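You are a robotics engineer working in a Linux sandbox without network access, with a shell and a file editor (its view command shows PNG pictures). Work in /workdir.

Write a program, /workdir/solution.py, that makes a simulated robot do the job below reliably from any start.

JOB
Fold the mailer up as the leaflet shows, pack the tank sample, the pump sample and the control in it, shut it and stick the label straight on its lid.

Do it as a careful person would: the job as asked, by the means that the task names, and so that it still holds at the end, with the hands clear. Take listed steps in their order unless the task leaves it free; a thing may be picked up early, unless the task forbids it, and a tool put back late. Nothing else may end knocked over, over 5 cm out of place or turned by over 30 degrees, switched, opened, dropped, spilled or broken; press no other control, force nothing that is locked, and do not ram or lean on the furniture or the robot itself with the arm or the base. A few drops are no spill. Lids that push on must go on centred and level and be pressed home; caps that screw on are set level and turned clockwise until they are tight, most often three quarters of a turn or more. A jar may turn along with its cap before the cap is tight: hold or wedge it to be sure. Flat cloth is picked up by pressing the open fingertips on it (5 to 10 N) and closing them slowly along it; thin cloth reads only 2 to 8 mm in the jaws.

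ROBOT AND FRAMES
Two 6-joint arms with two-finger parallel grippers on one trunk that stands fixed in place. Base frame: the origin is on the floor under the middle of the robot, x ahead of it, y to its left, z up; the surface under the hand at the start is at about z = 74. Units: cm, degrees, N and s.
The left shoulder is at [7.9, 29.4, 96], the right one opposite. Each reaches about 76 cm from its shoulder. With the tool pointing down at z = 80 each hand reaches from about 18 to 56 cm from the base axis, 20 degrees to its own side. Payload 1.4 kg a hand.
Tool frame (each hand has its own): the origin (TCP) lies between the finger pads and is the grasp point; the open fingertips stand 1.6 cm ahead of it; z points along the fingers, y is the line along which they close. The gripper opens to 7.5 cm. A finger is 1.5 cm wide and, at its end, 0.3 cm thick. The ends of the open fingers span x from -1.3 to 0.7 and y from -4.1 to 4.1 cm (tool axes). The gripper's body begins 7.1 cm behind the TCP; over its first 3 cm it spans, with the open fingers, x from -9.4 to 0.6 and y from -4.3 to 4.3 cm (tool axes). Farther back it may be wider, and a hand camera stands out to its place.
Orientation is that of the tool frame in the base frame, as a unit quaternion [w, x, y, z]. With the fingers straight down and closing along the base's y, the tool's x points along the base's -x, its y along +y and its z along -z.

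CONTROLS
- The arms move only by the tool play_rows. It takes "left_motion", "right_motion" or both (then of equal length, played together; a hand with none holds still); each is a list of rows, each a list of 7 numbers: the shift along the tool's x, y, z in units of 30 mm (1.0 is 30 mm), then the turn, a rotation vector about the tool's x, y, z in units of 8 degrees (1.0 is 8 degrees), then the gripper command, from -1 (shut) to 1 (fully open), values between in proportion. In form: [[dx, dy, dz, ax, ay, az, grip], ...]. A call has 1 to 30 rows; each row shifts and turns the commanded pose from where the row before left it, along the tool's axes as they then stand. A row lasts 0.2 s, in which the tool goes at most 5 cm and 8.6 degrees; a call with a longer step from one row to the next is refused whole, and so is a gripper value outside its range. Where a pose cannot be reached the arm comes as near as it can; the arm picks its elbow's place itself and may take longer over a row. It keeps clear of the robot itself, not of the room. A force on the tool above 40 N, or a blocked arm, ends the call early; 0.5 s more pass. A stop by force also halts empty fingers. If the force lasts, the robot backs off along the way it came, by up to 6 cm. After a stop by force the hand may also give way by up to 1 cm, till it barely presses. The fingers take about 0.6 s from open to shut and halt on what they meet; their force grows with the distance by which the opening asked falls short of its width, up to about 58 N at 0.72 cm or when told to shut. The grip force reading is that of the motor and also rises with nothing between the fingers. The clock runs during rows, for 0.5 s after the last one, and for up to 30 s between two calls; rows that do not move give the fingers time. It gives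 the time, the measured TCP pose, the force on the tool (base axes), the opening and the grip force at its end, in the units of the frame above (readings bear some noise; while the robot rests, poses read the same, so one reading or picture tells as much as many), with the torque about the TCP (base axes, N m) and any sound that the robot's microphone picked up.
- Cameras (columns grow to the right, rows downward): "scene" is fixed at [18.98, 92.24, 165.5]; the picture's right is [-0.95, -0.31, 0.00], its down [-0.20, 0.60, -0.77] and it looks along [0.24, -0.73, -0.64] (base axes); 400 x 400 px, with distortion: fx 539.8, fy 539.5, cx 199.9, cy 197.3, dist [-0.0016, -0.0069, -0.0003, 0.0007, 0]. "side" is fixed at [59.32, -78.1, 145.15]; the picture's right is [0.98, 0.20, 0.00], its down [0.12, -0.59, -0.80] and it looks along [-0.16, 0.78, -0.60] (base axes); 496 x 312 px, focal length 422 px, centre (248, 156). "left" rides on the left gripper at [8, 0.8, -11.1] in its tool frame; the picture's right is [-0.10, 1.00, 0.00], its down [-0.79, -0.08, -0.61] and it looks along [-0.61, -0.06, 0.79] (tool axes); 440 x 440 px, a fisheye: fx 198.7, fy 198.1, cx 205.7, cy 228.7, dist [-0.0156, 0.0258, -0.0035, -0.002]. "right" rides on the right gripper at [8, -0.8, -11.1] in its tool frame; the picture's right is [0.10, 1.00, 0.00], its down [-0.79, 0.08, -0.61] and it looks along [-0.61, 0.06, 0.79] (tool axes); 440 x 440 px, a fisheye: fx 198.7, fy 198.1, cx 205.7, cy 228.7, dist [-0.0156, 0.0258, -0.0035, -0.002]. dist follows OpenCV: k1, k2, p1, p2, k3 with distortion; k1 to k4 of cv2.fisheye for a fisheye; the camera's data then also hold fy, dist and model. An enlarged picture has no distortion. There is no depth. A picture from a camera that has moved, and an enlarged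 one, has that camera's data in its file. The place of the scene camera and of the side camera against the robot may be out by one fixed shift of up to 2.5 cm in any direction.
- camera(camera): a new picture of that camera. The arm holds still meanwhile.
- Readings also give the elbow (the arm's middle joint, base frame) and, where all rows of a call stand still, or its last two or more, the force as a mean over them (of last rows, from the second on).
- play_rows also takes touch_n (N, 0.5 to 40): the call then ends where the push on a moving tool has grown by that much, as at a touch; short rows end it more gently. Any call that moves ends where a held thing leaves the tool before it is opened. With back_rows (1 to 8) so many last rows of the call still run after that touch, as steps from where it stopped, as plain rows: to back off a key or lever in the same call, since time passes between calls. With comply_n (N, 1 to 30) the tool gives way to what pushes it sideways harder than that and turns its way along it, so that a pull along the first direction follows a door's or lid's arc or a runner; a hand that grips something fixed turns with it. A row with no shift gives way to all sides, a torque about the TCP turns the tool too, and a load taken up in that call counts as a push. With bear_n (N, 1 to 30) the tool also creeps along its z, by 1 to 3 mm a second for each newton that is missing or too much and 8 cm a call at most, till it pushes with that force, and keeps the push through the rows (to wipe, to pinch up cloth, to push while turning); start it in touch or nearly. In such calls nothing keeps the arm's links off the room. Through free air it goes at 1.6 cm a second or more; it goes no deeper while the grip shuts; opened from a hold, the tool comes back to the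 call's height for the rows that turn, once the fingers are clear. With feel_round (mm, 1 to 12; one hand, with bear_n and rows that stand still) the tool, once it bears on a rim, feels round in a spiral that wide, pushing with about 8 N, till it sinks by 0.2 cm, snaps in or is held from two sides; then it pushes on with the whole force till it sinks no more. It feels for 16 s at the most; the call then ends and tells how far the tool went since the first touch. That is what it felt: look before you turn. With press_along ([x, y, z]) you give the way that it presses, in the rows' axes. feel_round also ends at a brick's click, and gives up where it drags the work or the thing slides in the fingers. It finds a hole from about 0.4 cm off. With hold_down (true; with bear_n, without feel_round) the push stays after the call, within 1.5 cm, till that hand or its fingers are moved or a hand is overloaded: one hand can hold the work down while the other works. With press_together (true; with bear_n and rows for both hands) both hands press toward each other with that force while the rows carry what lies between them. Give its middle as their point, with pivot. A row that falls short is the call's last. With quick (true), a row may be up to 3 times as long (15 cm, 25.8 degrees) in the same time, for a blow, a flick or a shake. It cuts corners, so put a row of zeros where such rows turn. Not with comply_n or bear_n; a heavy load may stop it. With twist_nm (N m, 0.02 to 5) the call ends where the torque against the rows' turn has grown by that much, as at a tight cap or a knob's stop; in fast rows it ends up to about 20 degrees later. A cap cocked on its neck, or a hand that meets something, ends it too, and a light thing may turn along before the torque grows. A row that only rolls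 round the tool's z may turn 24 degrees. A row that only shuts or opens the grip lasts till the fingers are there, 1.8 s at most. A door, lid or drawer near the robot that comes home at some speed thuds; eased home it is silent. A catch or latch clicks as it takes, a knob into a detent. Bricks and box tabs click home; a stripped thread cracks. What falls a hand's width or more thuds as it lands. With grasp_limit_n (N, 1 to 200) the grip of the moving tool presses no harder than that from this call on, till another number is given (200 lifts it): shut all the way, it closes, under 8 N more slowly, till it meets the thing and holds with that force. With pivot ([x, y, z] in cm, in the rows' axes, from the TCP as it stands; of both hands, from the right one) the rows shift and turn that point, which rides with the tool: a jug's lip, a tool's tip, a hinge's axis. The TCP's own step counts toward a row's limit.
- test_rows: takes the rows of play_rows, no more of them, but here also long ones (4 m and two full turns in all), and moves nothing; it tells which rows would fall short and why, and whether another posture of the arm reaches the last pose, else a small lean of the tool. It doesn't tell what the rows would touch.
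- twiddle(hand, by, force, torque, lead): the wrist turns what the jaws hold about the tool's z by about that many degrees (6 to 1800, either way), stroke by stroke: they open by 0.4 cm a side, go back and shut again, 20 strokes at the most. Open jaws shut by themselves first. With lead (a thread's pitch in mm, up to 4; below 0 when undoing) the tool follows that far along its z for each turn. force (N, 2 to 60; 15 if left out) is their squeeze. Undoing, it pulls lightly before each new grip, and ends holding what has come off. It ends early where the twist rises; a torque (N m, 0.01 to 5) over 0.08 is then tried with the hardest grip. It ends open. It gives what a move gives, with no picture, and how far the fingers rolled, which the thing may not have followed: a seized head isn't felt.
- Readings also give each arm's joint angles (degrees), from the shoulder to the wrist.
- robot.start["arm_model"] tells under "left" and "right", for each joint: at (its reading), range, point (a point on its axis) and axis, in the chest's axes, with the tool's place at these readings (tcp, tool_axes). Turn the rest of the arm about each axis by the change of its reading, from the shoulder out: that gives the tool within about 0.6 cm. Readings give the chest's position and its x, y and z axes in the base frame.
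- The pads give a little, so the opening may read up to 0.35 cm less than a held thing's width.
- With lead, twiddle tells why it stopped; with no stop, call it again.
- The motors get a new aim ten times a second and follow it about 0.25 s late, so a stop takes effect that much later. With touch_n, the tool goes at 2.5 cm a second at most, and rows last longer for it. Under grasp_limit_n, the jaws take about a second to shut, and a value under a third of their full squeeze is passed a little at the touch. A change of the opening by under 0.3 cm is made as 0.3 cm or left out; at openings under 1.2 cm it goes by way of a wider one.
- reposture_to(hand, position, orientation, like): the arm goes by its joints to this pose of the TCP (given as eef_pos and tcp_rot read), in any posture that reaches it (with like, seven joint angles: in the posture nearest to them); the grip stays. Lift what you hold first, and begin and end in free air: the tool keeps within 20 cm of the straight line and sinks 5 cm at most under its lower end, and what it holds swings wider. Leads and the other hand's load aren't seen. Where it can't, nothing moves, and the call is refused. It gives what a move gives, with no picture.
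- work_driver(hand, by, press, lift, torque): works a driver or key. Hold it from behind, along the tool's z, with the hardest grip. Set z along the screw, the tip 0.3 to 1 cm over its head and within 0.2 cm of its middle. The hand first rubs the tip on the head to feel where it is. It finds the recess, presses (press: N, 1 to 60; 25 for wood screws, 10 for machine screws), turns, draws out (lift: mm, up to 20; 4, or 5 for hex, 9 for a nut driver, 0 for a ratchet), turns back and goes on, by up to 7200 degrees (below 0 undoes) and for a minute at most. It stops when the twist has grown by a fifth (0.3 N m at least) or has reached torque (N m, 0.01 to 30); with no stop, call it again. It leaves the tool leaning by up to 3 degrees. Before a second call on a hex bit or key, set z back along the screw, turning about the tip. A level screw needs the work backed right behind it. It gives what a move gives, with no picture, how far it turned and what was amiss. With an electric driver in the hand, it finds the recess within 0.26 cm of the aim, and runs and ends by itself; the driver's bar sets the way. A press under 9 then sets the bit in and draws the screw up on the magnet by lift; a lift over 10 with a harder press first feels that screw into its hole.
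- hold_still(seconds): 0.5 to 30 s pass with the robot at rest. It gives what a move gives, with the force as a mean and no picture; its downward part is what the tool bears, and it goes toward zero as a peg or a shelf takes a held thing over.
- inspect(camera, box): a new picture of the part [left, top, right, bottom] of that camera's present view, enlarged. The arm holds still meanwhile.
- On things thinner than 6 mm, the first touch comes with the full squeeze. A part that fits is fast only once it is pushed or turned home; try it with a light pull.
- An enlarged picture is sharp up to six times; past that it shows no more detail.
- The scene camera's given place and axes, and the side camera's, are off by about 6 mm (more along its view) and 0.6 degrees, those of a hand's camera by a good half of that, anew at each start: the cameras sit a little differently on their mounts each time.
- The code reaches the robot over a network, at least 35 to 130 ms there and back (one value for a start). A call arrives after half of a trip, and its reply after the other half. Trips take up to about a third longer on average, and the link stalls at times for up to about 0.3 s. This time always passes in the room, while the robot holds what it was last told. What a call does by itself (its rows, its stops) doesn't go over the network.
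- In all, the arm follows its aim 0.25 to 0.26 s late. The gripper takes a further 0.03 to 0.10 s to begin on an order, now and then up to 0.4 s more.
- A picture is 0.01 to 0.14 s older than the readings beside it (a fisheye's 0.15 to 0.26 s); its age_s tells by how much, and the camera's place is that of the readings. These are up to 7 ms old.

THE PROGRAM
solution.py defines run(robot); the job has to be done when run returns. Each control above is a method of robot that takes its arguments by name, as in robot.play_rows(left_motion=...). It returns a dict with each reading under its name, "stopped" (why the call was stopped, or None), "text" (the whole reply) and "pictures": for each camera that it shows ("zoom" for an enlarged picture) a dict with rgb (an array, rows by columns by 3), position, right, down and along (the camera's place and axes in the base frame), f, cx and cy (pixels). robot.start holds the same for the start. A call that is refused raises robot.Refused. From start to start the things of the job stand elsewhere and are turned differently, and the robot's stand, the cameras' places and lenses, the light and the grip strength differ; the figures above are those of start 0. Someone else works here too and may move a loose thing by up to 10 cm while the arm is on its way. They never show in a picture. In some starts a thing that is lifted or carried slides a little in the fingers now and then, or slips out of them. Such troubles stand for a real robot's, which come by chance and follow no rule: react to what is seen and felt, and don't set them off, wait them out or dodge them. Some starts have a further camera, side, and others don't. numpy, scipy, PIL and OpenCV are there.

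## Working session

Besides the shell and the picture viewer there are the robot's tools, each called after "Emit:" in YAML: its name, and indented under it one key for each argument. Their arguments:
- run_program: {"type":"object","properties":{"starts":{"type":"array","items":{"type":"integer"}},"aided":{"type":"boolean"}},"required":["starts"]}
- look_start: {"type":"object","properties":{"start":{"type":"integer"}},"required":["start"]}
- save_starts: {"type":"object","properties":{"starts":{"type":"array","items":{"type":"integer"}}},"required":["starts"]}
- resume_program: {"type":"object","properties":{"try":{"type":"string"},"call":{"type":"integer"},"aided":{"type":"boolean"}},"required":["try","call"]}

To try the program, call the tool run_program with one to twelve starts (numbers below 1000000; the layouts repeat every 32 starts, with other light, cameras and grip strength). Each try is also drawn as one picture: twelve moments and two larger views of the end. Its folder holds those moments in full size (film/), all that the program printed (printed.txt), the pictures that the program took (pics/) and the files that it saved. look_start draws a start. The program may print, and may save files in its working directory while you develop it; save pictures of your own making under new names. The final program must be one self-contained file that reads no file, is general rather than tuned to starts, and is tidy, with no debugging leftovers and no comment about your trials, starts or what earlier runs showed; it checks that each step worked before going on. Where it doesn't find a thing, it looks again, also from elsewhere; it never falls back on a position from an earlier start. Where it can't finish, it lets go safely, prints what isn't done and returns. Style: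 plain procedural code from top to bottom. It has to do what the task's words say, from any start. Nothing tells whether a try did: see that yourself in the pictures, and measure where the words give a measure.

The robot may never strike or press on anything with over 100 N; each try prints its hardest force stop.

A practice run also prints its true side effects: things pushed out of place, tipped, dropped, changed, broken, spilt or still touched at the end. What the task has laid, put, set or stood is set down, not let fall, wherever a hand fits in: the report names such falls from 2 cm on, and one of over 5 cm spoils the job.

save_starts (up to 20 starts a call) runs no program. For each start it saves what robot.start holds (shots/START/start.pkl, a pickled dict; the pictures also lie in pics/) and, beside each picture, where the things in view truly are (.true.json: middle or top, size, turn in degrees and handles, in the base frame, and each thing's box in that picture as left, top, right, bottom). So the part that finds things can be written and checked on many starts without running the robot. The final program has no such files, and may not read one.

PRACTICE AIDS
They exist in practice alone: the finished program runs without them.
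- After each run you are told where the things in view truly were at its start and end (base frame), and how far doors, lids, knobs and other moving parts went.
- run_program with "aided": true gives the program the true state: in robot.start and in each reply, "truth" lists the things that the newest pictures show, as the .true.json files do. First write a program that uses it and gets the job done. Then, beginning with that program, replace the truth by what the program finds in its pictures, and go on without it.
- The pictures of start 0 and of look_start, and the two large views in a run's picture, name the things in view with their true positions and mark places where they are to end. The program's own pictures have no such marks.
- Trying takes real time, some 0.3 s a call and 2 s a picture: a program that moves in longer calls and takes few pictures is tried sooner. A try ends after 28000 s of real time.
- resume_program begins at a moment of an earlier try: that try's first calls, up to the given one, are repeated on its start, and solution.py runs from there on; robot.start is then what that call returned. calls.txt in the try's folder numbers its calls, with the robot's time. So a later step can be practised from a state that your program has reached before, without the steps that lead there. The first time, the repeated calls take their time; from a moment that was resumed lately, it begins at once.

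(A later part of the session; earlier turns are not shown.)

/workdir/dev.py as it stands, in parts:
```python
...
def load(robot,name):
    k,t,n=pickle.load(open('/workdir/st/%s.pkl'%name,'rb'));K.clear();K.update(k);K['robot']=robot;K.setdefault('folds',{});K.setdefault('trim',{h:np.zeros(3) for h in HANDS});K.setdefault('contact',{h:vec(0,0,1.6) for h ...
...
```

```bash
cd /workdir; cat src/d_mailer.py src/e_fold.py dev.py solution.py
```

```text
# ---------------------------------------------------------------- the mailer's panels

def both_sides(half):
    return half + [(-x, y) for x, y in half[::-1]]


# Each panel on the flat blank: what it hangs on, a point of its crease, the way outward from it, and its outline.
PANELS = {'base': (None, (0, 0), (0, 0), both_sides([(8.79, -5.15), (8.79, 5.15)])),
          'front': ('base', (0, -5.15), (0, -1), both_sides([(8.5, -10.87), (8.5, -5.15)])),
          'back': ('base', (0, 5.15), (0, 1), both_sides([(8.5, 5.15), (8.5, 10.95)])),
          'lid': ('back', (0, 10.95), (0, 1), both_sides([(7.7, 10.95), (7.7, 20.9)])),
          'tuck': ('lid', (0, 20.9), (0, 1), both_sides([(7.27, 20.9), (7.27, 23.7), (7.1, 24.55), (6.62, 25.28),
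                                                         (5.9, 25.76), (5.07, 25.93)]))}
for side_name, s_ in (('right', 1), ('left', -1)):
    for name_, parent_, hinge_, outline_ in (
            ('front ear', 'front', (8.48, -8), [(8.48, -10.7), (10.67, -10.53), (13.2, -9.07), (13.2, -5.78), (8.48, -5.45)]),
            ('back ear', 'back', (8.48, 8), [(8.48, 5.45), (13.2, 5.78), (13.2, 9.07), (10.67, 10.53), (8.48, 10.7)]),
            ('outer', 'base', (8.79, 0), [(8.79, -5.25), (14.6, -5.25), (14.6, 5.25), (8.79, 5.25)]),
            ('top', side_name + ' outer', (14.6, 0), [(14.6, -4.9), (15.24, -4.85), (15.24, 4.85), (14.6, 4.9)]),
            ('inner', side_name + ' top', (15.24, 0), [(15.24, -4.82), (20.88, -4.53), (20.88, 4.53), (15.24, 4.82)]),
            ('wing', 'lid', (7.64, 16), [(7.64, 11.2), (8.9, 11.45), (9.95, 12.1), (11.0, 13.1), (11.9, 14.25),
                                         (12.6, 15.35), (12.6, 18.41), (7.64, 20.25)])):
        PANELS[side_name + ' ' + name_] = (parent_, (s_ * hinge_[0], hinge_[1]), (s_, 0), [(s_ * x, y) for x, y in outline_][::s_])
ACROSS = {'right': 1, 'left': -1}
SPRING = 20


def panel_frame(name, folds=None, base=None):
    """Origin and axes that take a point of the flat blank (z from the card's middle) to where it is on a panel."""
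    parent, hinge, outward, _ = PANELS[name]
    if parent is None:
        origin, axes = frame_of(K['pose']) if base is None else base
        return origin + axes[:, 2] * CARD / 2, axes
    origin, axes = panel_frame(parent, folds, base)
    angle = folds[name] if folds and name in folds else K['folds'].get(name, 0.0)
    fold, hinge = spin((outward[1], -outward[0], 0), angle), vec(*hinge, 0)
    return origin + axes @ (hinge - fold @ hinge), axes @ fold


def on_panel(name, x, y, z=0.0, folds=None, base=None):
    origin, axes = panel_frame(name, folds, base)
    return origin + axes @ vec(x, y, z)


def place(x, y, z):
    """A point given in the mailer's frame."""
    origin, axes = frame_of(K['pose'])
    return origin + axes @ vec(x, y, z)


def way(x, y, z):
    """A direction given in the mailer's frame."""
    return frame_of(K['pose'])[1] @ vec(x, y, z)


def tip_at(point, R, opening=SHUT, finger=0, depth=1.6):
    """The stop at which a fingertip (finger 1 or -1 by its side along the tool's y, 0 for the middle) is at a point."""
    return point - R @ vec(0, finger * opening / 2, depth), R, opening


# ---------------------------------------------------------------- folding

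def pry_front_wall(hand):
    """One fingertip pins the base, the other one takes the wall's edge and lifts it by rocking the hand."""
    start, x = K['folds'].get('front', 0.0), 3.5 * ACROSS[hand]
    inset = min(2.0, 7.1 - 5.72 * cos(start))
    pin = place(x, inset - 5.15, CARD)

    def rocked(degrees):
        return tool(way(0, -sin(degrees - 2.3), -cos(degrees - 2.3)), way(ACROSS[hand], 0, 0))

    def edge(fold):
        return vec(inset + 5.72 * cos(fold), 5.72 * sin(fold))

    def bearing(fold):
        return np.degrees(np.arctan2(*edge(fold)[::-1]))

    finger = 1 if rocked(0)[:, 1] @ way(0, 1, 0) > 0 else -1
    follow(hand, [tip_at(pin + 5 * UP, rocked(0), OPEN, finger), tip_at(pin + 1.5 * UP, rocked(0), OPEN, finger)])
    follow(hand, [tip_at(pin + 0.7 * UP, rocked(0), OPEN, finger)], speed=0.4)
    settle(hand)
    K['contact'][hand] = vec(0, finger * (1.5 if start < 4 else 3.5), 1.6)
    follow(hand, [tip_at(pin, rocked(0), OPEN, finger)] * 2, speed=0.4, push=-16 * UP)
    follow(hand, [(*tip_at(pin, rocked(0), edge(start)[0], finger)[:2], 0)], grasp_limit_n=12, rest=1)
    K['contact'][hand] = vec(0, finger * 3.3, 1.6)
    stops = []
    for fold in np.linspace(start, start + (24 if start < 4 else 46), 7)[1:]:
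        rock = bearing(fold) - bearing(start)
        stops.append((*tip_at(pin, rocked(rock), edge(fold) @ vec(cos(rock), sin(rock)), finger)[:2], 0))
    sh('shut',hand,finger)
    follow(hand, stops, push=-26 * UP, turning=4)
    sh('rocked',hand,finger);angles()
    follow(hand, [tip_at(pin, rocked(rock), width(hand), finger)], push=-3 * UP, grasp_limit_n=200)
    follow(hand, [tip_at(pin + 0.3 * UP, rocked(rock), OPEN, finger), tip_at(pin + 8 * UP, rocked(rock / 2), OPEN, finger)], push=0)
    K['contact'][hand] = vec(0, 0, 1.6)


def wall_grip(hand, x, fold, lean=0.0, opening=0, height=4.0, base=None):
    """The stop at which a hand holds the front wall from above, leaning outward."""
    origin, axes = panel_frame('front', {'front': fold}, base)
    side = ACROSS[hand]
    return origin + axes @ vec(x, -5.15 - height, 0), axes @ tool((-side * sin(lean), cos(lean), 0), (side, 0, 0)), opening


def leaning(hand, outward, forward=0.0, camera=(0, -1, 0)):
    """Tool axes with the hand leaning out to its own side and the fingers pointing toward the lid by so many degrees."""
    return tool(way(-ACROSS[hand] * np.tan(np.radians(outward)), np.tan(np.radians(forward)), -1), way(*camera))


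def hold_down(hand, x, y, R, force=18):
    spot = place(x, y, CARD)
    follow(hand, [tip_at(spot + 8 * UP, R), tip_at(spot + UP, R)])
    follow(hand, [tip_at(spot, R)], speed=0.5)
    shift(hand, 0, push=-force * UP)


def let_up(hand, height=9):
    shift(hand, 0.3 * UP, push=0)
    shift(hand, height * UP)


def take_wall(hand, x, lean, fold):
    """Take the front wall by its faces, from above."""
    p, R, _ = wall_grip(hand, x, fold, lean, height=3.6)
    up = panel_frame('front', {'front': fold})[1] @ vec(0, -1, 0)
    follow(hand, [(p + 4.5 * up + 5 * UP, R, 3.5), (p + 4.5 * up, R, 3.5)])
    follow(hand, [(p + 0.5 * up, R, 3.5)], speed=1.5)
    settle(hand)
    follow(hand, [(p, R, 3.5), (p, R, 0)], rest=2)
    K['held'] = (x, lean)


def holding(hand, base, fold):
    """The stop at which the hand on the front wall has the mailer's base at a frame."""
    return wall_grip(hand, K['held'][0], fold, K['held'][1], 0, 3.6, base)


def aloft(pose, height, roll, pitch=0.0):
    """The base's frame when it is lifted, rolled left side up and pitched about its front crease."""
    origin, axes = frame_of(pose)
    rolled = axes @ spin((0, 1, 0), roll)
    pitched = rolled @ spin((1, 0, 0), pitch)
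    return origin + height * UP + (rolled - pitched) @ vec(0, -5.15, 0), pitched


def back_grip(fold, base, opening=0, out=0.0):
    """The stop at which the left hand has the back wall's corner between its fingers, from the side."""
    origin, axes = panel_frame('back', {'back': fold}, base)
    R = axes @ tool((cos(28), -sin(28), 0), (0, -1, 0))
    return origin + axes @ vec(-9.2, 10, 0) - out * R[:, 2], R, opening


def ear_stop(hand, wall, fold, gap=0.0):
    """The stop at which a shut fingertip touches an ear from outside at a fold."""
    side, name = ACROSS[hand], f'{hand} {wall} ear'
    toward = 1 if wall == 'back' else -1
    origin, axes = panel_frame(name, {name: fold})
    tilt = toward * np.interp(fold, (60, 150), (0, 14 if wall == 'back' else 8))
    R = tool(way(-side * sin(42), sin(tilt), -cos(42)), way(-side, 0, 0))
    lead = 0.65 * max(0, axes[:, 2] @ R[:, 0]) + 0.45 * abs(axes[:, 2] @ R[:, 1])
    point = origin + axes @ vec(side * 11.9, toward * 7.1, -CARD / 2 - lead - gap)
    point[2] = TABLE + 1.9
    return tip_at(point, R)
# development helpers: loads the src files into this namespace
import glob,pickle,time,json,os
for _f in sorted(glob.glob('/workdir/src/*.py')): exec(compile(open(_f).read(),_f,'exec'))
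np.set_printoptions(precision=2,suppress=True,linewidth=180)
TRUTH={};N=[0]
_call=call
def call(name,**a):
    r=_call(name,**a);N[0]+=1
    for t in r.get('truth',[]) or []: TRUTH[t['name']]=dict(t,n=N[0])
    if 'text' in r and name not in('camera','inspect'):
        ex=[l for l in r['text'].split('\n') if not (l.split(':')[0] in ('t','chest position','chest axes') or l.startswith(('left_','right_')) or 'joints allow' in l)]
        if ex: print('   !',N[0],' | '.join(ex)[:260])
    return r
def save(name):
    pickle.dump(({k:v for k,v in K.items() if k!='robot'},TRUTH,N[0]),open('/workdir/st/%s.pkl'%name,'wb'));print('saved',name,'at call',N[0])
def load(robot,name):
    k,t,n=pickle.load(open('/workdir/st/%s.pkl'%name,'rb'));K.clear();K.update(k);K['robot']=robot;K.setdefault('folds',{});K.setdefault('trim',{h:np.zeros(3) for h in HANDS});K.setdefault('contact',{h:vec(0,0,1.6) for h in HANDS});K.setdefault('push',{h:np.zeros(3) for h in HANDS});K['push']={h:np.r_[v,np.zeros(3)][:6] for h,v in K['push'].items()};TRUTH.update(t);N[0]=n
def truth_pose():
    t=TRUTH['mailer'];return vec(*t['centre'][:2],t['yaw'])
def angles():
    t=TRUTH['mailer'];last=max(x['n'] for x in TRUTH.values())
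    print('   T#%d'%N[0],t['centre'],t['yaw'],t['tilt'],' '.join('%s%s=%.0f'%('' if x['n']==last else '~',x['name'][7:].replace('right ','R').replace('left ','L').replace(' wall','').replace(' ',''),x['now']) for x in TRUTH.values() if 'now' in x and abs(x['now'])>0.9))
def show(tag,h,tip=(0,0,1.6)):
    p,R=where(h);g,G=K['goal'][h];o,M=frame_of(K['pose'])
    print('#%d %s %s t=%.0f tip=%s lag=%s/%.1f F=%s w=%.2f'%(N[0],tag,h,K['last']['t'],M.T@(p+R@vec(*tip)-o),M.T@(p-g),angle_between(R,G),M.T@K['last'][h+'_wrist_force'],width(h)))
def loadpic(f):
    f=f.replace('.png','').replace('.json',''); c=json.load(open(f+'.json'))
    c['rgb']=cv2.imread(f+'.png')[:,:,::-1].copy(); return c
def zoom(c,P,size):
    k=K['fixviews'][c]; u=project(k,np.asarray(P,float))[0]; s=size/2*k['f'][0]/np.linalg.norm(P-k['p']);H,W=k['rgb'].shape[:2]
    return call('inspect',camera=c,box=[int(max(0,u[0]-s)),int(max(0,u[1]-s)),int(min(W,u[0]+s)),int(min(H,u[1]+s))])['pictures']['zoom']
def tsync(c='scene',size=45):
    """pose from the truth (dev only), through a zoom of a fixed camera"""
    zoom(c,place(0,3,4),size)
    K['pose']=truth_pose()+K['toff'];angles()
def tip(h,f=0):
    p,R=where(h);o,M=frame_of(K['pose']);return M.T@(p+R@vec(0,f*width(h)/2,1.6)-o)
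def sh(t,h,f=0):
    p,R=where(h);g,G=K['goal'][h];o,M=frame_of(K['pose'])
    print('#%d %s %s tip=%s lag=%s/%.1f F=%s w=%.2f/%.0fN'%(N[0],t,h[0],tip(h,f),M.T@(p-g),angle_between(R,G),np.round(M.T@K['last'][h+'_wrist_force']),width(h),K['last'][h+'_gripper_force']))

TN={'front':'front wall','back':'back wall','lid':'lid','tuck':'tuck flap'}
for _s in ('left','right'):
    TN.update({_s+' front ear':_s+' front ear',_s+' back ear':_s+' back ear',_s+' outer':_s+' outer wall',_s+' top':_s+' wall top',_s+' inner':_s+' inner wall',_s+' wing':_s+' lid wing'})
def tfold():
    for k,v in TN.items():
        if 'mailer '+v in TRUTH: K['folds'][k]=TRUTH['mailer '+v]['now']
def ts(show=True):
    """pose and folds from the newest truth"""
    t=TRUTH['mailer'];K['pose']=truth_pose()+K['toff'];tfold()
    if show: angles()
_tsync=tsync
def tsync(c='scene',size=45):
    _tsync(c,size);tfold()
# gripper as points in the tool frame
def _hull(V,n=7):
    V=np.array(V,float);out=[V]
    for i in range(len(V)):
        for j in range(i): out.append(V[i]+(V[j]-V[i])*np.linspace(0,1,2+int(np.linalg.norm(V[j]-V[i])/0.6))[1:-1,None])
    return np.vstack(out)
_F=np.vstack([_hull([(0.65,0,1.6),(-0.55,0,1.6),(0.65,0.2,1.6),(-0.55,0.2,1.6),(0.65,0.73,-1.25),(0.65,0,-1.25),(-3,0,-1.25),(-3,0.4,-1.25)]),
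    _hull([(0.65,0.73,-1.25),(0.65,0,-1.25),(-3,0,-1.25),(-3,0.4,-1.25),(0.7,2.6,-5.6),(0.7,0,-7),(0.7,2.6,-7),(-8,0,-7),(-8,1.0,-7)])])
_B=_hull([(x,y,z) for x in(-9.4,0.6) for y in(-4.4,4.4) for z in(-7.1,-10)])
_W=np.array([(-4.4+3.2*cos(a),3.2*sin(a),z) for a in range(0,360,20) for z in np.arange(-10,-25,-0.8)])
_C=np.vstack([vec(8,0,-11.4)+1.5*np.array([unit(v) for v in np.random.default_rng(0).normal(size=(60,3))]),_hull([(8,0,-11.4),(-1.5,0,-14.5)])])
def grip_points(stop):
    p,R,w=stop
    return {k:p+v@R.T for k,v in dict(fp=_F+(0,w/2,0),fm=(_F+(0,w/2,0))*(1,-1,1),body=_B,wrist=_W,cam=_C).items()}
def clear(stop,folds=None,base=None,limit=0.6):
    """which parts come nearer than limit to which panels"""
    out=[]
    for k,P in grip_points(stop).items():
        d=P[:,2].min()-TABLE
        if d<limit: out.append('%s-table %.1f'%(k,d))
        for n in PANELS:
            o,M=panel_frame(n,folds,base);Q=(P-o)@M;poly=np.array(PANELS[n][3],float)
            e=np.roll(poly,-1,0)-poly;nn=np.column_stack([e[:,1],-e[:,0]])/np.linalg.norm(e,axis=1)[:,None]
            if ((poly.mean(0)-poly)*nn).sum(1).max()>0: nn=-nn
            d2=(Q[:,:2]@nn.T-(poly*nn).sum(1)).max(1);dz=np.abs(Q[:,2])-0.15
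            d=np.hypot(np.maximum(d2,0),np.maximum(dz,0)).min()
            if d<limit: out.append('%s-%s %.1f'%(k,n,d))
    return out
def tryrows(paths):
    """test_rows on stops; returns the text"""
    a={}
    for h,st in paths.items():
        p,R,q=K['command'][h];rows=[]
        for s in st:
            b,B,q,_=reading_for(h,s[0],s[1],q)
            rows.append([*(R.T@(b-p)/3).tolist(),*(np.degrees(rotvec(R.T@B))/8).tolist(),float((s[2] if s[2] is not None else 7.5)/7.5*2-1)]);p,R=b,B
        a[h+'_motion']=rows
    try: return _call('test_rows',**a)['text']
    except K['robot'].Refused as e: return 'refused '+str(e)
def arm_points(h,p,R,w=1.0):
    """sample points of the arm (nominal), with part index"""
    foot=K['arm'][h]['point'][0]
    q0=np.radians([-SIDE[h]*np.degrees(np.arctan2(p[1]-foot[1],p[0]-foot[0])),35,100,30,90,0])
    a,A,q,miss=reading_for(h,p,R,q0);_,_,P,X=forward(h,q)
    L=lambda u,v,n:u+(v-u)*np.linspace(0,1,n)[:,None]
    T=lambda *v:a+A@vec(*v)
    parts=[L(P[2],P[3],8),L(P[3],P[4],3),L(P[4],P[5],3),L(T(-4.4,0,-13),T(-4.4,0,-10),2),
      np.array([T(x,y,-8.6) for x in(-8,-4.4,-0.8) for y in(-3,0,3)]),np.array([T(-1.2,s*(w/2+0.7),-4) for s in(1,-1)]+[T(-4.5,s*(w/2+0.4),-5) for s in(1,-1)]),
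      np.array([T(0,s*w/2,0.6) for s in(1,-1)]),L(T(8,0.8*SIDE[h],-11.3),T(2,0,-13),3)]
    return np.vstack(parts),np.concatenate([[i]*len(x) for i,x in enumerate(parts)]),miss,q
_RAD=np.array([4.2,2.9,4.5,4.6,0,0,0,0.7])
def apart(a,b):
    """(planner's margin, true gap between the grippers) for a left and a right stop"""
    A,ia,_,_=arm_points('left',*a[:2]);B,ib,_,_=arm_points('right',*b[:2])
    from scipy.spatial import cKDTree
    P=np.vstack(list(grip_points(a).values()));Q=np.vstack(list(grip_points(b).values()))
    return round((np.linalg.norm(A[:,None]-B[None],axis=2)-_RAD[ia][:,None]-_RAD[ib][None]).min(),1),round(cKDTree(P).query(Q)[0].min(),1)
def trunk(h,s):
    P,i,_,_=arm_points(h,*s[:2]);return round((np.linalg.norm(np.maximum(np.abs(P-vec(0,0,74))-vec(17.7,70,11),0),axis=1)-_RAD[i])[i>=1].min(),1)
def joints(h,s): return np.round(np.degrees(arm_points(h,*s[:2])[3]))

def st(t='',pic=True,size=44,c='scene',at=None):
    if pic: zoom(c,place(0,2,6) if at is None else at,size)
    angles()
    print('   ',t,*['%s lag=%s/%.1f w=%.2f push=%s'%(h[0],np.round(-lag(h)[:3],1),np.degrees(np.linalg.norm(lag(h)[3:])),width(h),np.round(K['push'][h],1)) for h in HANDS if np.abs(K['push'][h]).max()>0 or np.linalg.norm(lag(h)[:3])>0.4 or width(h)<7])
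def lerp(a,b,n): return [tuple(np.array(a)+(np.array(b)-np.array(a))*k/n) for k in range(1,n+1)]
np.set_printoptions(precision=2,suppress=True,linewidth=180,formatter={'float':lambda x:'%g'%round(x+0.0,2)})
def armclear(h,s,folds=None,base=None):
    """least distance from the forearm's and wrist's axes to the panels"""
    P,i,_,_=arm_points(h,*s[:2]);P=P[i<=2];best=(99,'')
    for n in PANELS:
        o,M=panel_frame(n,folds,base);Q=(P-o)@M;poly=np.array(PANELS[n][3],float)
        d=np.hypot(np.linalg.norm(np.maximum(np.maximum(poly.min(0)-Q[:,:2],Q[:,:2]-poly.max(0)),0),axis=1),Q[:,2]).min()
        best=min(best,(round(float(d),1),n))
    return best
import sys; sys.path.insert(0,'/workdir')
from dev import *
def run(robot):
    load(robot,'walls');ts()
    follow('right',[(place(22,-6,16),ear_stop('right','back',0)[1],SHUT)])
    shift('left',8*UP)
    take_wall('left',-5,25,K['folds']['front']+3);st('taken',False)
    follow('left',[holding('left',frame_of(K['pose']),88)],push=-14*UP,rest=1);st('held');ts(False);save('heldL')
    for wall in('back','front'):
        p,R,w=ear_stop('right',wall,0,1.3)
        assert follow('right',[(p-7*R[:,2]+5*UP,R,w),(p-6*R[:,2],R,w),(p,R,w)],speed=2.5);st('at',False)
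        for f0,f1 in((0,45),(45,90),(90,125),(125,155)):
            n=panel_frame('right %s ear'%wall,{'right %s ear'%wall:f1})[1][:,2]
            assert follow('right',[ear_stop('right',wall,f) for f in np.linspace(f0,f1,4)[1:]],speed=1,rest=1,push=n*(1+f1/80));st(str(f1),f1 in(90,155))
        assert follow('right',[ear_stop('right',wall,f) for f in (135,115,95,75)],speed=1,push=0)
        p,R,w=ear_stop('right',wall,75,1);follow('right',[(p-8*R[:,2],R,w)]);st('free')
    save('earsR')
```

```bash
cd /workdir; cat src/b_cam.py src/c_survey.py; ls runs | tail -50; ls st v; cat pics.sh mont.py
```

```text
# ---------------------------------------------------------------- cameras

def view_of(picture):
    """A picture with its camera as a place and a matrix of the axes right, down and along."""
    u, _, v = np.linalg.svd(np.column_stack([picture['right'], picture['down'], picture['along']]))
    return dict(rgb=picture['rgb'], p=np.array(picture['position'], float), R=u @ v,
                f=vec(picture['f'], picture.get('fy', picture['f'])), c=vec(picture['cx'], picture['cy']) - 0.5,
                fisheye=picture['dist'] if picture.get('model') == 'fisheye' else None)


def project(view, points):
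    X = (np.atleast_2d(points) - view['p']) @ view['R']
    if view['fisheye'] is None:
        return X[:, :2] / np.maximum(X[:, 2:], 1e-3) * view['f'] + view['c']
    k = view['fisheye']
    r = np.hypot(X[:, 0], X[:, 1]) + 1e-9
    t = np.minimum(np.arctan2(r, X[:, 2]), 1.45)
    s = t * t
    return X[:, :2] * (t * (1 + s * (k[0] + s * (k[1] + s * (k[2] + s * k[3])))) / r)[:, None] * view['f'] + view['c']


def rays(view, pixels):
    m = (np.atleast_2d(pixels) - view['c']) / view['f']
    r = np.linalg.norm(m, axis=1) + 1e-9
    t = np.arctan(r)
    if view['fisheye'] is not None:
        k, t = view['fisheye'], r
        for _ in range(5):
            s = np.minimum(t * t, 2.1)
            t = r / (1 + s * (k[0] + s * (k[1] + s * (k[2] + s * k[3]))))
    return np.column_stack([m * (np.sin(t) / r)[:, None], np.cos(t)]) @ view['R'].T


def on_level(view, pixels, z):
    d = rays(view, pixels)
    return view['p'] + d * ((z - view['p'][2]) / np.minimum(d[:, 2], -1e-3))[:, None]


def in_picture(view, pixels):
    h, w = view['rgb'].shape[:2]
    inside = (pixels[:, 0] > 3) & (pixels[:, 0] < w - 4) & (pixels[:, 1] > 3) & (pixels[:, 1] < h - 4)
    if view['fisheye'] is not None:
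        inside &= np.linalg.norm((pixels - view['c']) / view['f'], axis=1) < 1.07
    return inside


def nudged(view, x):
    """The view with its camera shifted by x[:3] and turned by x[3:]."""
    return dict(view, p=view['p'] + x[:3], R=turn(x[3:]) @ view['R'])


def hand_view(hand, picture):
    """A hand camera's picture with the readings and the camera's given place in the tool frame."""
    view = view_of(picture)
    p, R, q = reading(hand)
    view.update(hand=hand, reading=(p, R, q), width=width(hand), mount=(R.T @ (view['p'] - p), R.T @ view['R']))
    return placed(view)


def placed(view, error=None):
    """A hand camera's view, put where the calibration says that the camera is."""
    e = K['error'][view['hand']] if error is None else error
    p, R = true_pose(view['hand'], *view['reading'], e)
    return dict(view, p=p + R @ (view['mount'][0] + e[18:21]), R=R @ turn(e[21:24]) @ view['mount'][1], tool=(p, R))


def look(camera):
    picture = call('camera', camera=camera)['pictures'][camera]
    if camera in HANDS:
        return hand_view(camera, picture)
    return nudged(view_of(picture), K['fixed'].get(camera, np.zeros(6)))


def blueness(rgb):
    f = rgb.astype(np.float32)
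    return cv2.GaussianBlur(f[..., 2] - f[..., 0], (0, 0), 0.6)


def sample(image, pixels):
    return map_coordinates(image, [pixels[..., 1], pixels[..., 0]], order=1, mode='nearest')


def find_steps(image, pixels, normals, reach):
    """The strongest fall of the image along each normal: its place, its height and the value before it."""
    s = np.arange(-reach - 3, reach + 3.01, 0.5)
    profile = sample(image, pixels[:, None] + s[None, :, None] * normals[:, None])
    fall, s = (profile[:, :-4] - profile[:, 4:])[:, 4:-4], s[6:-6]
    k = np.clip(np.argmax(fall * (1 - 0.3 * (s / reach) ** 2), 1), 1, len(s) - 2)
    i = np.arange(len(pixels))
    a, b, c = fall[i, k - 1], fall[i, k], fall[i, k + 1]
    offset = s[k] + 0.25 * np.clip((a - c) / np.minimum(a - 2 * b + c, -1e-3), -1, 1)
    return pixels + offset[:, None] * normals, b, profile[i, k + 1]


def picture_normals(view, points, tangents, outward):
    """Pixels of edge points and the edges' normals in the picture, toward the side of `outward`."""
    u = project(view, points)
    t = project(view, points + 0.05 * tangents) - u
    n = np.column_stack([t[:, 1], -t[:, 0]]) / (np.linalg.norm(t, axis=1)[:, None] + 1e-9)
    return u, n * np.where(((project(view, points + 0.05 * outward) - u) * n).sum(1) < 0, -1, 1)[:, None]


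# ---------------------------------------------------------------- the flat blank and calibration

# Half of the blank's outline, in runs, in the mailer's frame: x across, y toward the lid.
OUTLINE = [[(1.0, -10.87), (8.53, -10.87)],
           [(8.53, -10.7), (10.67, -10.53), (13.2, -9.07), (13.2, -5.78)],
           [(13.4, -5.25), (14.69, -5.25)], [(14.69, -4.85), (20.88, -4.53), (20.88, -1.0)],
           [(20.88, 1.0), (20.88, 4.53), (14.69, 4.85)], [(14.69, 5.25), (13.4, 5.25)],
           [(13.2, 5.78), (13.2, 9.07), (10.67, 10.53), (9.2, 10.65)],
           [(8.9, 11.45), (9.95, 12.1), (11.0, 13.1), (11.9, 14.25), (12.6, 15.35), (12.6, 18.41), (7.77, 20.2)],
           [(7.27, 20.9), (7.27, 23.7), (7.1, 24.55), (6.62, 25.28), (5.9, 25.76), (5.07, 25.93), (0.0, 25.93)]]
CARD = 0.3


def blank_edges():
    points, normals = [], []
    for run_ in OUTLINE:
        for a, b in zip(np.array(run_[:-1]), np.array(run_[1:])):
            length = np.linalg.norm(b - a)
            d, count = (b - a) / length, max(1, int((length - 0.4) / 0.5))
            for f in (np.arange(count) + 0.5) / count:
                p = a + d * (0.2 + f * (length - 0.4))
                points += [(s * p[0], p[1], CARD) for s in (1, -1)]
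                normals += [(s * d[1], -d[0], 0) for s in (1, -1)]
    return np.array(points), np.array(normals)


def frame_of(pose):
    """Origin and axes of something that lies on the table at (x, y, degrees)."""
    return vec(pose[0], pose[1], TABLE), spin(UP, pose[2])


def fit_camera_to_blank(view, pose, reaches):
    """Move the camera till the blank's outline fits: the view, the fit's weight matrix and the edge points used."""
    origin, axes = frame_of(pose)
    points, normals = blank_edges()
    points, normals = origin + points @ axes.T, normals @ axes.T
    blue, bright = blueness(view['rgb']), view['rgb'].max(2).astype(np.float32)
    x = np.zeros(6)
    for reach in reaches:
        u, n = picture_normals(nudged(view, x), points, np.cross(normals, UP), normals)
        found, fall, before = find_steps(blue, u, n, reach)
        good = (fall > np.maximum(10, 0.3 * before)) & (before > 15) & in_picture(view, found)
        good &= sample(bright, found + 3 * n) > 0.5 * sample(bright, found - 2.5 * n)
        fit = least_squares(lambda x: np.r_[((project(nudged(view, x), points[good]) - found[good]) * n[good]).sum(1),
                                            x[:3] / 4, x[3:] / 0.2], x, loss='cauchy', f_scale=max(0.4, reach / 5))
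        x = fit.x
    count = int((np.abs(fit.fun[:-6]) < 0.7).sum())
    return nudged(view, x), fit.jac.T @ fit.jac / 0.6 ** 2, count if count > 0.8 * good.sum() else 0


# A finger's outline as its own camera sees it, from the pad's plane outward.
FINGER = np.array([[0.7, 2.6, -5.6], [0.62, 0.73, -1.25], [0.62, 0.2, 1.55], [0.62, 0, 1.6], [-0.55, 0, 1.6], [-2.9, 0, -1.2]])
FINGER_BIAS = vec(0, 0.07, 0.13)


def fingertip_shift(views):
    """By how much the camera's given place is off, judged at the open fingertips in several pictures."""
    points, tangents, outward = [], [], []
    for a, b, parts, side in ((0, 1, np.linspace(0.3, 0.9, 8), 1), (1, 2, np.linspace(0.15, 0.85, 8), 1),
                              (3, 4, np.linspace(0.35, 0.75, 3), -1), (4, 5, np.linspace(0.15, 0.9, 8), -1)):
        for f in parts:
            for s in (1, -1):
                points.append((FINGER[a] + (FINGER[b] - FINGER[a]) * f + vec(0, views[0]['width'] / 2, 0)) * (1, s, 1))
                tangents.append(unit(FINGER[b] - FINGER[a]) * (1, s, 1))
                outward.append(vec(0, s * side, 0))
    points, tangents, outward = np.array(points), np.array(tangents), np.array(outward)
    view = dict(views[0], p=views[0]['mount'][0], R=views[0]['mount'][1])
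    dark = -cv2.GaussianBlur(np.mean([v['rgb'].max(2) for v in views], 0).astype(np.float32), (0, 0), 0.6)
    x = np.zeros(6)
    for reach in (9, 6, 3, 2):
        u, n = picture_normals(nudged(view, x), points, tangents, outward)
        found, fall, _ = find_steps(dark, u, n, reach)
        good = fall > 10
        fit = least_squares(lambda x: np.r_[((project(nudged(view, x), points[good]) - found[good]) * n[good]).sum(1),
                                            x[:3] * 0.7, x[3:] * 50], x, loss='cauchy', f_scale=max(0.4, reach / 4))
        x = fit.x
    if (np.abs(fit.fun[:-6]) < 0.6).sum() < 0.6 * len(points):
        return None
    return x[:3] + cross(x[3:], vec(0, 0, 1.6) - view['p']) - FINGER_BIAS


def sight_blank(view, reaches):
    """Keep where a hand camera stands against the flat blank, for the calibration."""
    fitted, weight, count = fit_camera_to_blank(view, K['pose'], reaches)
    if count < 70:
        return False
    origin, axes = frame_of(K['pose'])
    spread = np.linalg.inv(weight) + np.diag([0.08 ** 2] * 3 + [0.0025 ** 2] * 3)
    K['sights'].append(dict(view=dict(view, rgb=None), p=axes.T @ (fitted['p'] - origin), R=axes.T @ fitted['R'],
                            weight=np.linalg.cholesky(np.linalg.inv(spread)).T, lie=K['lie']))
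    return True


def calibrate():
    """Fit both arms' errors and each lie of the blank to all sightings."""
    lies = sorted({s['lie'] for s in K['sights']})
    K['lies'][K['lie']] = K['pose']
    x = np.r_[np.concatenate([(K['error'][hand] - ERROR_MEAN) / ERROR_SPREAD for hand in HANDS]),
              np.concatenate([K['lies'][lie] for lie in lies])]

    def sight_misfit(x, sight):
        k, j = 24 * HANDS.index(sight['view']['hand']), 48 + 3 * lies.index(sight['lie'])
        view = placed(sight['view'], ERROR_MEAN + ERROR_SPREAD * x[k:k + 24])
        origin, axes = frame_of(x[j:j + 3])
        return sight['weight'] @ np.r_[origin + axes @ sight['p'] - view['p'], rotvec(axes @ sight['R'] @ view['R'].T)]

    for _ in range(3):
        rows, values = [np.eye(48, len(x))], [x[:48]]
        for k, hand in enumerate(HANDS):
            if K['tips'].get(hand) is not None:
                lever = vec(0, 0, 1.6) - K['mount'][hand]
                row = np.zeros((3, len(x)))
                row[:, 24 * k + 18:24 * k + 24] = np.hstack([np.eye(3), np.cross(np.eye(3), lever).T]) * ERROR_SPREAD[18:]
                rows.append(row / 0.06)
                values.append((row @ x - K['tips'][hand]) / 0.06)
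        for sight in K['sights']:
            k, j = 24 * HANDS.index(sight['view']['hand']), 48 + 3 * lies.index(sight['lie'])
            value, row = sight_misfit(x, sight), np.zeros((6, len(x)))
            for i in [*range(k, k + 24), *range(j, j + 3)]:
                row[:, i] = (sight_misfit(x + 1e-3 * np.eye(1, len(x), i)[0], sight) - value) / 1e-3
            sight['misfit'] = np.linalg.norm(value)
            trust = 1.0 if len(K['sights']) < 5 else min(1, (5 / max(sight['misfit'], 1e-6)) ** 0.5)
            rows.append(row * trust)
            values.append(value * trust)
        x = x - np.linalg.lstsq(np.vstack(rows), np.concatenate(values), rcond=None)[0]
    for k, hand in enumerate(HANDS):
        K['error'][hand] = ERROR_MEAN + ERROR_SPREAD * x[24 * k:24 * k + 24]
        K['goal'][hand] = true_pose(hand, *K['command'][hand])
    for k, lie in enumerate(lies):
        K['lies'][lie] = x[48 + 3 * k:51 + 3 * k]
    K['pose'] = K['lies'][K['lie']]


# ---------------------------------------------------------------- finding the blank

def blue_score(rgb):
    """1 where a picture shows blue card, -1 where it shows something else, 0 where it is too dark to tell."""
    f = cv2.GaussianBlur(rgb.astype(np.float32), (0, 0), 0.8)
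    tint = (f[..., 2] - f[..., 0]) / (f[..., 2] + f[..., 0] + 20)
    score = np.clip((tint - 0.13) / 0.06, -1, 1)
    return np.where((score < 0) & (f.max(2) < 55), 0, score).astype(np.float32)


def table_map(view, image, z=TABLE):
    """An image of a view laid onto a level plane: rows along x from 0, columns along y from -60, 0.5 cm apart."""
    x, y = np.mgrid[0:100:0.5, -60:70:0.5]
    points = np.column_stack([x.ravel(), y.ravel(), np.full(x.size, z)])
    u = project(view, points)
    seen = in_picture(view, u) & ((points - view['p']) @ view['R'][:, 2] > 0)
    return (sample(image, u) * seen).reshape(x.shape).astype(np.float32)


def search_blank(views, yaws):
    """The pose at which the blank's shape fits the blue in the views best, and the share of it that they show."""
    blue = np.clip(sum(table_map(view, blue_score(view['rgb'])) for view in views), -1, 1)
    half = np.array([p for run_ in OUTLINE for p in run_])
    outline = np.vstack([half, half[::-1] * (-1, 1)])
    best = (-np.inf, None)
    for yaw in yaws:
        shape = np.zeros((121, 121), np.float32)
        cv2.fillPoly(shape, [np.int32(np.round((outline @ spin(UP, yaw)[:2, :2].T * 2 + 60)[:, ::-1]))], 1)
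        scores = cv2.filter2D(blue, -1, 2 * shape - cv2.dilate(shape, np.ones((9, 9))), borderType=cv2.BORDER_CONSTANT)
        i, j = np.unravel_index(np.argmax(scores), scores.shape)
        if scores[i, j] / shape.sum() > best[0]:
            best = scores[i, j] / shape.sum(), vec(i / 2, j / 2 - 60, wrap(yaw))
    return best[1], best[0]


def aimed_at_blank(view):
    """The view moved over the table till the blank shows where it is taken to lie."""
    seen, _ = search_blank([view], K['pose'][2] + np.arange(-12, 13, 3))
    (a, A), (b, B) = frame_of(seen), frame_of(K['pose'])
    return dict(view, p=b + B @ A.T @ (view['p'] - a), R=B @ A.T @ view['R'])


def within_reach(hand, p, R, room=6):
    """The place nearest to p, toward the hand's shoulder, at which the tool can stand like this."""
    toward = unit(vec(14, 30 * SIDE[hand], p[2]) - p)
    return next((p + toward * d for d in range(0, 30, 2) if slack(hand, p + toward * d, R) > room), None)


def parking(hand):
    return vec(26, 40 * SIDE[hand], 98), tool(-UP, (-1, 0.3 * SIDE[hand], 0)), OPEN


def survey(hand):
    """Look at the flat blank from several sides, to learn where the hand truly is."""
    side, views = SIDE[hand], []
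    for ahead, inward, azimuth, height in ((0.1, 0.1, 170, 17), (0.7, 0.1, 180, 12), (0.5, 0.7, 130, 12), (0, 0.9, 90, 12),
                                           (0, 0.1, 95, 13), (0.3, 0.4, 215, 12)):
        R = tool((ahead, -side * inward, -1), (cos(azimuth), side * sin(azimuth), 0))
        origin, axes = frame_of(K['pose'])
        p = within_reach(hand, origin + 3 * axes[:, 1] + vec(-3, 3 * side, height), R)
        if p is None or not move(hand, p, R, OPEN, rest=1):
            continue
        views.append(look(hand))
        K['mount'][hand] = views[0]['mount'][0]
        if sight_blank(aimed_at_blank(views[-1]), (16, 10, 6, 3, 2)):
            calibrate()
    K['tips'][hand] = fingertip_shift(views)
    calibrate()
003_start4
004_start0
005_start0
006_start0
007_start0
008_start0
009_start0
010_start4
011_start5
011_start7
012_start0
013_start0
013_start29
014_start29
015_start29
016_start29
017_start29
018_start29
019_start29
020_start29
021_start29
022_start29
023_start29
024_start29
025_start2
025_start6
026_start29
027_start29
028_start29
029_start29
030_start29
031_start29
032_start29
033_start29
034_start29
035_start29
036_start29
037_start29
038_start29
039_start29
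040_start29
st:
cal389.pkl
cal396.pkl
clamped.pkl
coll.pkl
edge.pkl
frontflat.pkl
heldL.pkl
lifted.pkl
poke.pkl
pried.pkl
walls.pkl

v:
a.png
b.png
cal2.pkl
flat.npy
#!/bin/bash
# usage: pics.sh cols scale [pattern] [rundir]
d=${4:-$(ls -d runs/* | tail -1)}
python3 mont.py v/a.png $1 $2 $(ls $d/pics/*.png | grep -v 000_ | grep -E "${3:-.}")
import sys,cv2,numpy as np
def mont(files,out,cols=2,scale=1.0,label=True):
    ims=[cv2.imread(f) if isinstance(f,str) else f for f in files]
    ims=[cv2.resize(i,None,fx=scale,fy=scale,interpolation=cv2.INTER_CUBIC) for i in ims]
    h=max(i.shape[0] for i in ims);w=max(i.shape[1] for i in ims)
    rows=(len(ims)+cols-1)//cols
    M=np.zeros((rows*h,cols*w,3),np.uint8)
    for k,i in enumerate(ims):
        if label and isinstance(files[k],str):
            i=i.copy();cv2.putText(i,'/'.join(files[k].split('/')[-3:]).replace('pics/','').replace('.png',''),(3,12),0,0.42,(0,255,255),1)
        M[(k//cols)*h:(k//cols)*h+i.shape[0],(k%cols)*w:(k%cols)*w+i.shape[1]]=i
    cv2.imwrite(out,M)
if __name__=='__main__':
    mont(sys.argv[4:],sys.argv[1],int(sys.argv[2]),float(sys.argv[3]))
```

View /workdir/start0/pics/000_scene.png

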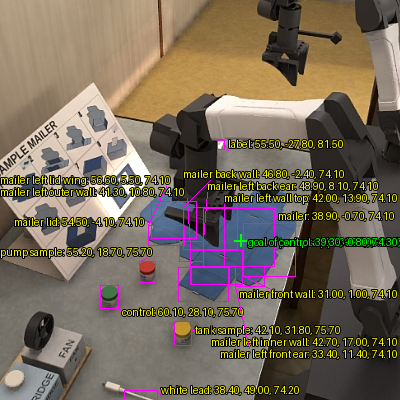

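```bash
cd /workdir; ls runs/039_start29 runs/039_start29/pics runs/039_start29/film; cat runs/039_start29/printed.txt | cut -c1-250; ls runs/001* runs/002* runs/001*/pics runs/002*/pics; cat planC.py
```

```text
runs/039_start29:
calls.txt
film
film.png
pics
printed.txt
solution.py

runs/039_start29/film:
00_87s.png
01_92s.png
02_92s.png
03_98s.png
04_104s.png
05_104s.png
06_111s.png
07_111s.png
08_118s.png
09_126s.png
10_126s.png
11_126s.png

runs/039_start29/pics:
077_zoom.json
077_zoom.png
085_zoom.json
085_zoom.png
087_left.json
087_left.png
090_zoom.json
090_zoom.png
091_left.json
091_left.png
093_zoom.json
093_zoom.png
095_zoom.json
095_zoom.png
099_zoom.json
099_zoom.png
105_zoom.json
105_zoom.png
107_zoom.json
107_zoom.png
111_zoom.json
111_zoom.png
   T#59 [42.6, -6.8, 74.2] -90.0 0 front=51
   T#65 [40.1, -0.1, 79.8] -62.0 23 Router=3 Rwalltop=12 Rinner=9 front=66 Rbackear=1
    rolled r lag=[0.9 -0.1 0.3]/2.5 w=0.20 push=[0 0 0 0 0 0]
   T#69 [40.1, -0.1, 79.7] -62.0 23 Router=3 Rwalltop=12 ~Rinner=9 front=66 ~Rbackear=1
    forked l lag=[0.3 0.5 -0.3]/0.7 w=5.02 push=[0 0 0 0 0 0] r lag=[0.8 -0.1 0.3]/2.4 w=0.20 push=[0 0 0 0 0 0]
   T#72 [40.1, -0.1, 79.7] -62.0 23 Router=3 Rwalltop=12 ~Rinner=9 front=66 ~Rbackear=1 Lbackear=3 lid=-2 Llidwing=2
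    clamped l lag=[0.2 0.4 0]/0.8 w=0.23 push=[0 0 0 0 0 0] r lag=[0.8 -0.1 0.3]/2.4 w=0.20 push=[0 0 0 0 0 0]
saved clamped at call 72
   T#74 [39.2, -1.4, 81.6] -76.0 44 Router=2 Rfrontear=-3 Rwalltop=2 ~Rinner=9 front=137 ~Rbackear=1 back=11 Lbackear=3 lid=-1 Llidwing=2
    p1 l lag=[0.3 0.6 -0.3]/1.4 w=0.23 push=[0 0 0 0 0 0] r lag=[0.1 -0.2 0.1]/0.7 w=0.23 push=[0 0 0 0 0 0]
   T#75 [41.9, -1.3, 76.4] -91.0 19 Router=3 Rfrontear=-1 Rwalltop=1 ~Rinner=9 front=104 ~Rbackear=1 back=32 Lbackear=3 lid=-1 Llidwing=3
    p2 l lag=[-0.2 -0.5 1.6]/3.1 w=0.23 push=[0 0 0 0 0 0] r lag=[0.1 -1 -0.5]/2.4 w=0.20 push=[0 0 0 0 0 0]
   T#77 [41.5, -1.0, 75.3] -90.0 12 Rwalltop=1 ~Rinner=9 front=94 ~Rbackear=1 back=60 Louter=3 Lbackear=1 Lwalltop=16 Linner=10 ~lid=-1 Llidwing=2
    p3 l lag=[-0.2 -0.2 1.6]/2.8 w=0.23 push=[0 0 0 0 0 0] r lag=[-0.3 -1 0.1]/2.4 w=0.20 push=[0 0 0 0 0 0]
   T#78 [41.7, -1.1, 75.3] -90.0 13 ~Rwalltop=1 ~Rinner=9 front=72 ~Rbackear=1 back=60 Louter=3 Lwalltop=14 Linner=9 lid=-1 Llidwing=2
    free l lag=[-0.2 -0.3 1.6]/2.8 w=0.23 push=[0 0 0 0 0 0] r lag=[0 -0.1 -0.1]/0.6 w=3.00 push=[0 0 0 0 0 0]
   T#79 [41.7, -1.0, 74.1] -88.0 0 ~Rwalltop=1 ~Rinner=9 front=72 ~Rbackear=1 back=95 Lbackear=-1 Lwalltop=2 lid=-1 Rlidwing=1
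    100 l lag=[-0.9 0 -0.6]/4.0 w=0.23 push=[0 0 -5 0 0 0] r lag=[0 -0.1 -0.1]/0.6 w=3.00 push=[0 0 0 0 0 0]
   T#80 [42.2, -1.1, 74.3] -89.0 1 ~Rwalltop=1 ~Rinner=9 front=71 ~Rbackear=1 back=116 Louter=1 Lwalltop=2 lid=-1 Rlidwing=1
    120 l lag=[-0.9 -0.1 -0.5]/3.5 w=0.23 push=[0 0 -5 0 0 0] r lag=[0 -0.1 -0.1]/0.6 w=3.00 push=[0 0 0 0 0 0]
   T#82 [43.3, -1.1, 74.2] -90.0 0 ~Rwalltop=1 ~Rinner=9 front=71 ~Rbackear=1 back=129 Lwalltop=2 Rlidwing=1
    132 l lag=[-0.7 -0.2 -0.4]/2.5 w=0.23 push=[0 0 -5 0 0 0] r lag=[0 -0.1 -0.1]/0.6 w=3.00 push=[0 0 0 0 0 0]
   T#84 [43.5, -1.1, 74.4] -90.0 1 ~Rwalltop=1 ~Rinner=9 front=71 ~Rbackear=1 back=136 Lwalltop=2 Rlidwing=1 Llidwing=1
    142 l lag=[-0.5 -0.2 0]/2.8 w=0.23 push=[0 0 -5 0 0 0] r lag=[0 -0.1 -0.1]/0.6 w=3.00 push=[0 0 0 0 0 0]
   T#85 [42.3, -1.2, 74.5] -87.0 2 ~Rwalltop=1 ~Rinner=9 front=71 ~Rbackear=1 back=77 Lbackear=-3 Lwalltop=2 ~Rlidwing=1 Llidwing=-1
    back l lag=[0 -0.2 0.2]/0.3 w=0.23 push=[0 0 0 0 0 0] r lag=[0 -0.1 -0.1]/0.6 w=3.00 push=[0 0 0 0 0 0]
   T#87 [42.3, -1.2, 74.2] -87.0 0 ~Rwalltop=1 Rinner=1 ~front=71 ~Rbackear=1 back=68 Lbackear=-1 Lwalltop=2 ~Rlidwing=1 Llidwing=-1
    done l lag=[0.2 -0.1 0.3]/0.2 w=4.03 push=[0 0 0 0 0 0] r lag=[0 0 -0.1]/0.5 w=3.00 push=[0 0 0 0 0 0]
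saved walls at call 87
from dev import *
load(None,'walls');ts();K['folds']['front']=88;K['held']=(-5,25)
a=holding('left',frame_of(K['pose']),88);print(slack('left',*a[:2]),joints('left',a))
for wall in('back','front'):
  for f,g in((0,1.2),(0,0),(45,0),(90,0),(120,0),(155,0)):
    s=ear_stop('right',wall,f,g);print(wall,f,'%.0f'%slack('right',*s[:2]),apart(a,s),trunk('right',s),armclear('right',s),clear(s,{'right %s ear'%wall:f},limit=0.7))ls: cannot access 'runs/001*': No such file or directory
ls: cannot access 'runs/002*': No such file or directory
ls: cannot access 'runs/001*/pics': No such file or directory
ls: cannot access 'runs/002*/pics': No such file or directory
```

```bash
cd /workdir; cat runs/039_start29/solution.py; ls pics runs/003_start4/pics | head -60; python3 mont.py v/a.png 3 0.7 runs/039_start29/pics/0{77,85,90,95}_zoom.png runs/039_start29/pics/{105,111}_zoom.png
```

```text
import sys; sys.path.insert(0,'/workdir')
from dev import *
def run(robot):
    load(robot,'pried');tsync()
    f0=K['folds']['front']
    take_wall('right',5,20,f0+8)
    def both(x,y,yaw,tau,f,b,roll,H,w=0,out=0):
        base=aloft(vec(x,y,yaw),H,roll,f-tau);return holding('right',base,f),back_grip(b,base,w,out)
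    def go(steps,**o):
        S=[both(*s) for s in steps];ok=play({'right':[s[0] for s in S],'left':[s[1] for s in S]},**o);assert ok
    F=(38,0,-62,68,68,0,25,5.5)
    assert follow('right',[both(*K['pose'],68,68,0,r,13*sin(r))[0] for r in (0,8,16,25)]+[both(*F)[0]],speed=2,turning=5,rest=1)
    settle('right');shift('right',0);K['pose']=vec(40,0,-80);st('rolled')
    a=both(*F,5,7)[1]
    assert follow('left',[(a[0]+10*UP,a[1],5),a]);look('left')
    go([(*F,5,0)],speed=2);st('forked');look('left')
    go([(*F,0,0)],rest=2);st('clamped');save('clamped')
    assert width('left')>0.1
    P1=(39,0,-75,95,139,12,14,4);P2=(41,0,-90,85,85,55,6,1.4);P3=(41,0,-90,80,80,76,0,0)
    go(lerp(F,P1,6),speed=2,turning=6,rest=1);st('p1')
    go(lerp(P1,P2,4),speed=2,turning=6,rest=1);st('p2',False)
    go(lerp(P2,P3,2),speed=2,turning=6,rest=1);st('p3')
    p,R,_=both(*P3)[0]
    follow('right',[(p,R,3),(p-6*R[:,2],R,3),(p-12*R[:,2]+vec(0,-10,3),R,3)]);st('free',False)
    base=lambda x:frame_of(vec(x,0,-90))
    for b,x in((100,42),(120,43),(132,44),(142,44)):
        assert follow('left',[back_grip(b,base(x))],push=-5*UP,turning=6,rest=1);st(str(b),b>130)
    assert follow('left',[back_grip(b,base(x)) for b,x in((120,43),(100,42),(77,41))],push=0,turning=6,rest=1);st('back',False)
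    follow('left',[back_grip(77,base(41),4),back_grip(77,base(41),4,9)]);st('done');save('walls')
pics:

runs/003_start4/pics:
000_left.json
000_left.png
000_right.json
000_right.png
000_scene.json
000_scene.png
000_side.json
000_side.png
001_zoom.json
001_zoom.png
002_zoom.json
002_zoom.png
003_zoom.json
003_zoom.png
004_zoom.json
004_zoom.png
005_zoom.json
005_zoom.png
006_zoom.json
006_zoom.png
007_zoom.json
007_zoom.png
```

View /workdir/v/a.png

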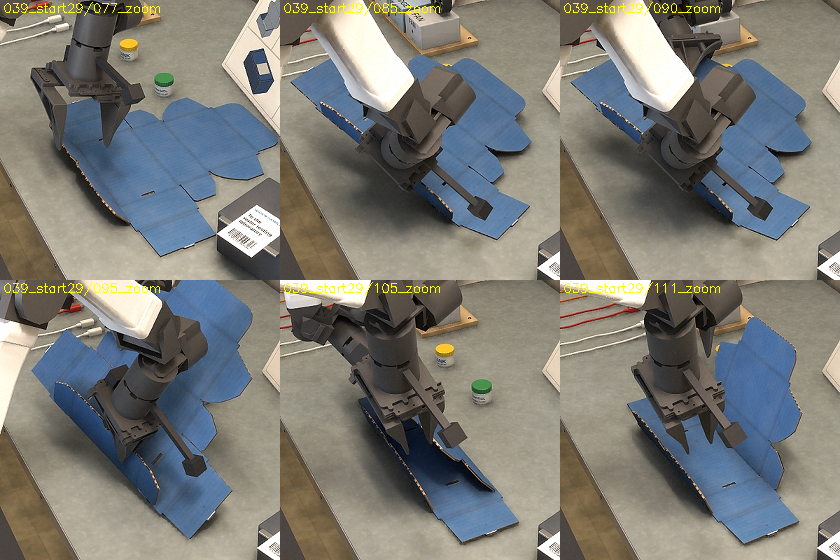

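```bash
cd /workdir; python3 mont.py v/a.png 4 0.62 runs/003_start4/pics/00[1-7]_zoom.png; cat runs/003_start4/printed.txt | head -30 | cut -c1-200; cat shots/29/pics/000_scene.true.json | python3 -c "
import json,sys
for t in json.load(sys.stdin): print(t)" | cut -c1-330
```

```text
1.49 times; it has an f, cx and cy of its own {'position': array([ 25.76, -54.34, 170.77]), 'right': array([ 0.9077, -0.4195,  0.    ]), 'down': array([-0.3415, -0.739 , -0.5807]), 'along': array([ 0.
3.12 times; it has an f, cx and cy of its own {'position': array([ 25.76, -54.34, 170.77]), 'right': array([ 0.9077, -0.4195,  0.    ]), 'down': array([-0.3415, -0.739 , -0.5807]), 'along': array([ 0.
2.84 times; it has an f, cx and cy of its own {'position': array([ 25.76, -54.34, 170.77]), 'right': array([ 0.9077, -0.4195,  0.    ]), 'down': array([-0.3415, -0.739 , -0.5807]), 'along': array([ 0.
2.84 times; it has an f, cx and cy of its own {'position': array([ 25.76, -54.34, 170.77]), 'right': array([ 0.9077, -0.4195,  0.    ]), 'down': array([-0.3415, -0.739 , -0.5807]), 'along': array([ 0.
3.12 times; it has an f, cx and cy of its own {'position': array([ 25.76, -54.34, 170.77]), 'right': array([ 0.9077, -0.4195,  0.    ]), 'down': array([-0.3415, -0.739 , -0.5807]), 'along': array([ 0.
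1.84 times; it has an f, cx and cy of its own {'position': array([ 25.76, -54.34, 170.77]), 'right': array([ 0.9077, -0.4195,  0.    ]), 'down': array([-0.3415, -0.739 , -0.5807]), 'along': array([ 0.
3.90 times; it has an f, cx and cy of its own {'position': array([ 25.76, -54.34, 170.77]), 'right': array([ 0.9077, -0.4195,  0.    ]), 'down': array([-0.3415, -0.739 , -0.5807]), 'along': array([ 0.
time_s
things
```

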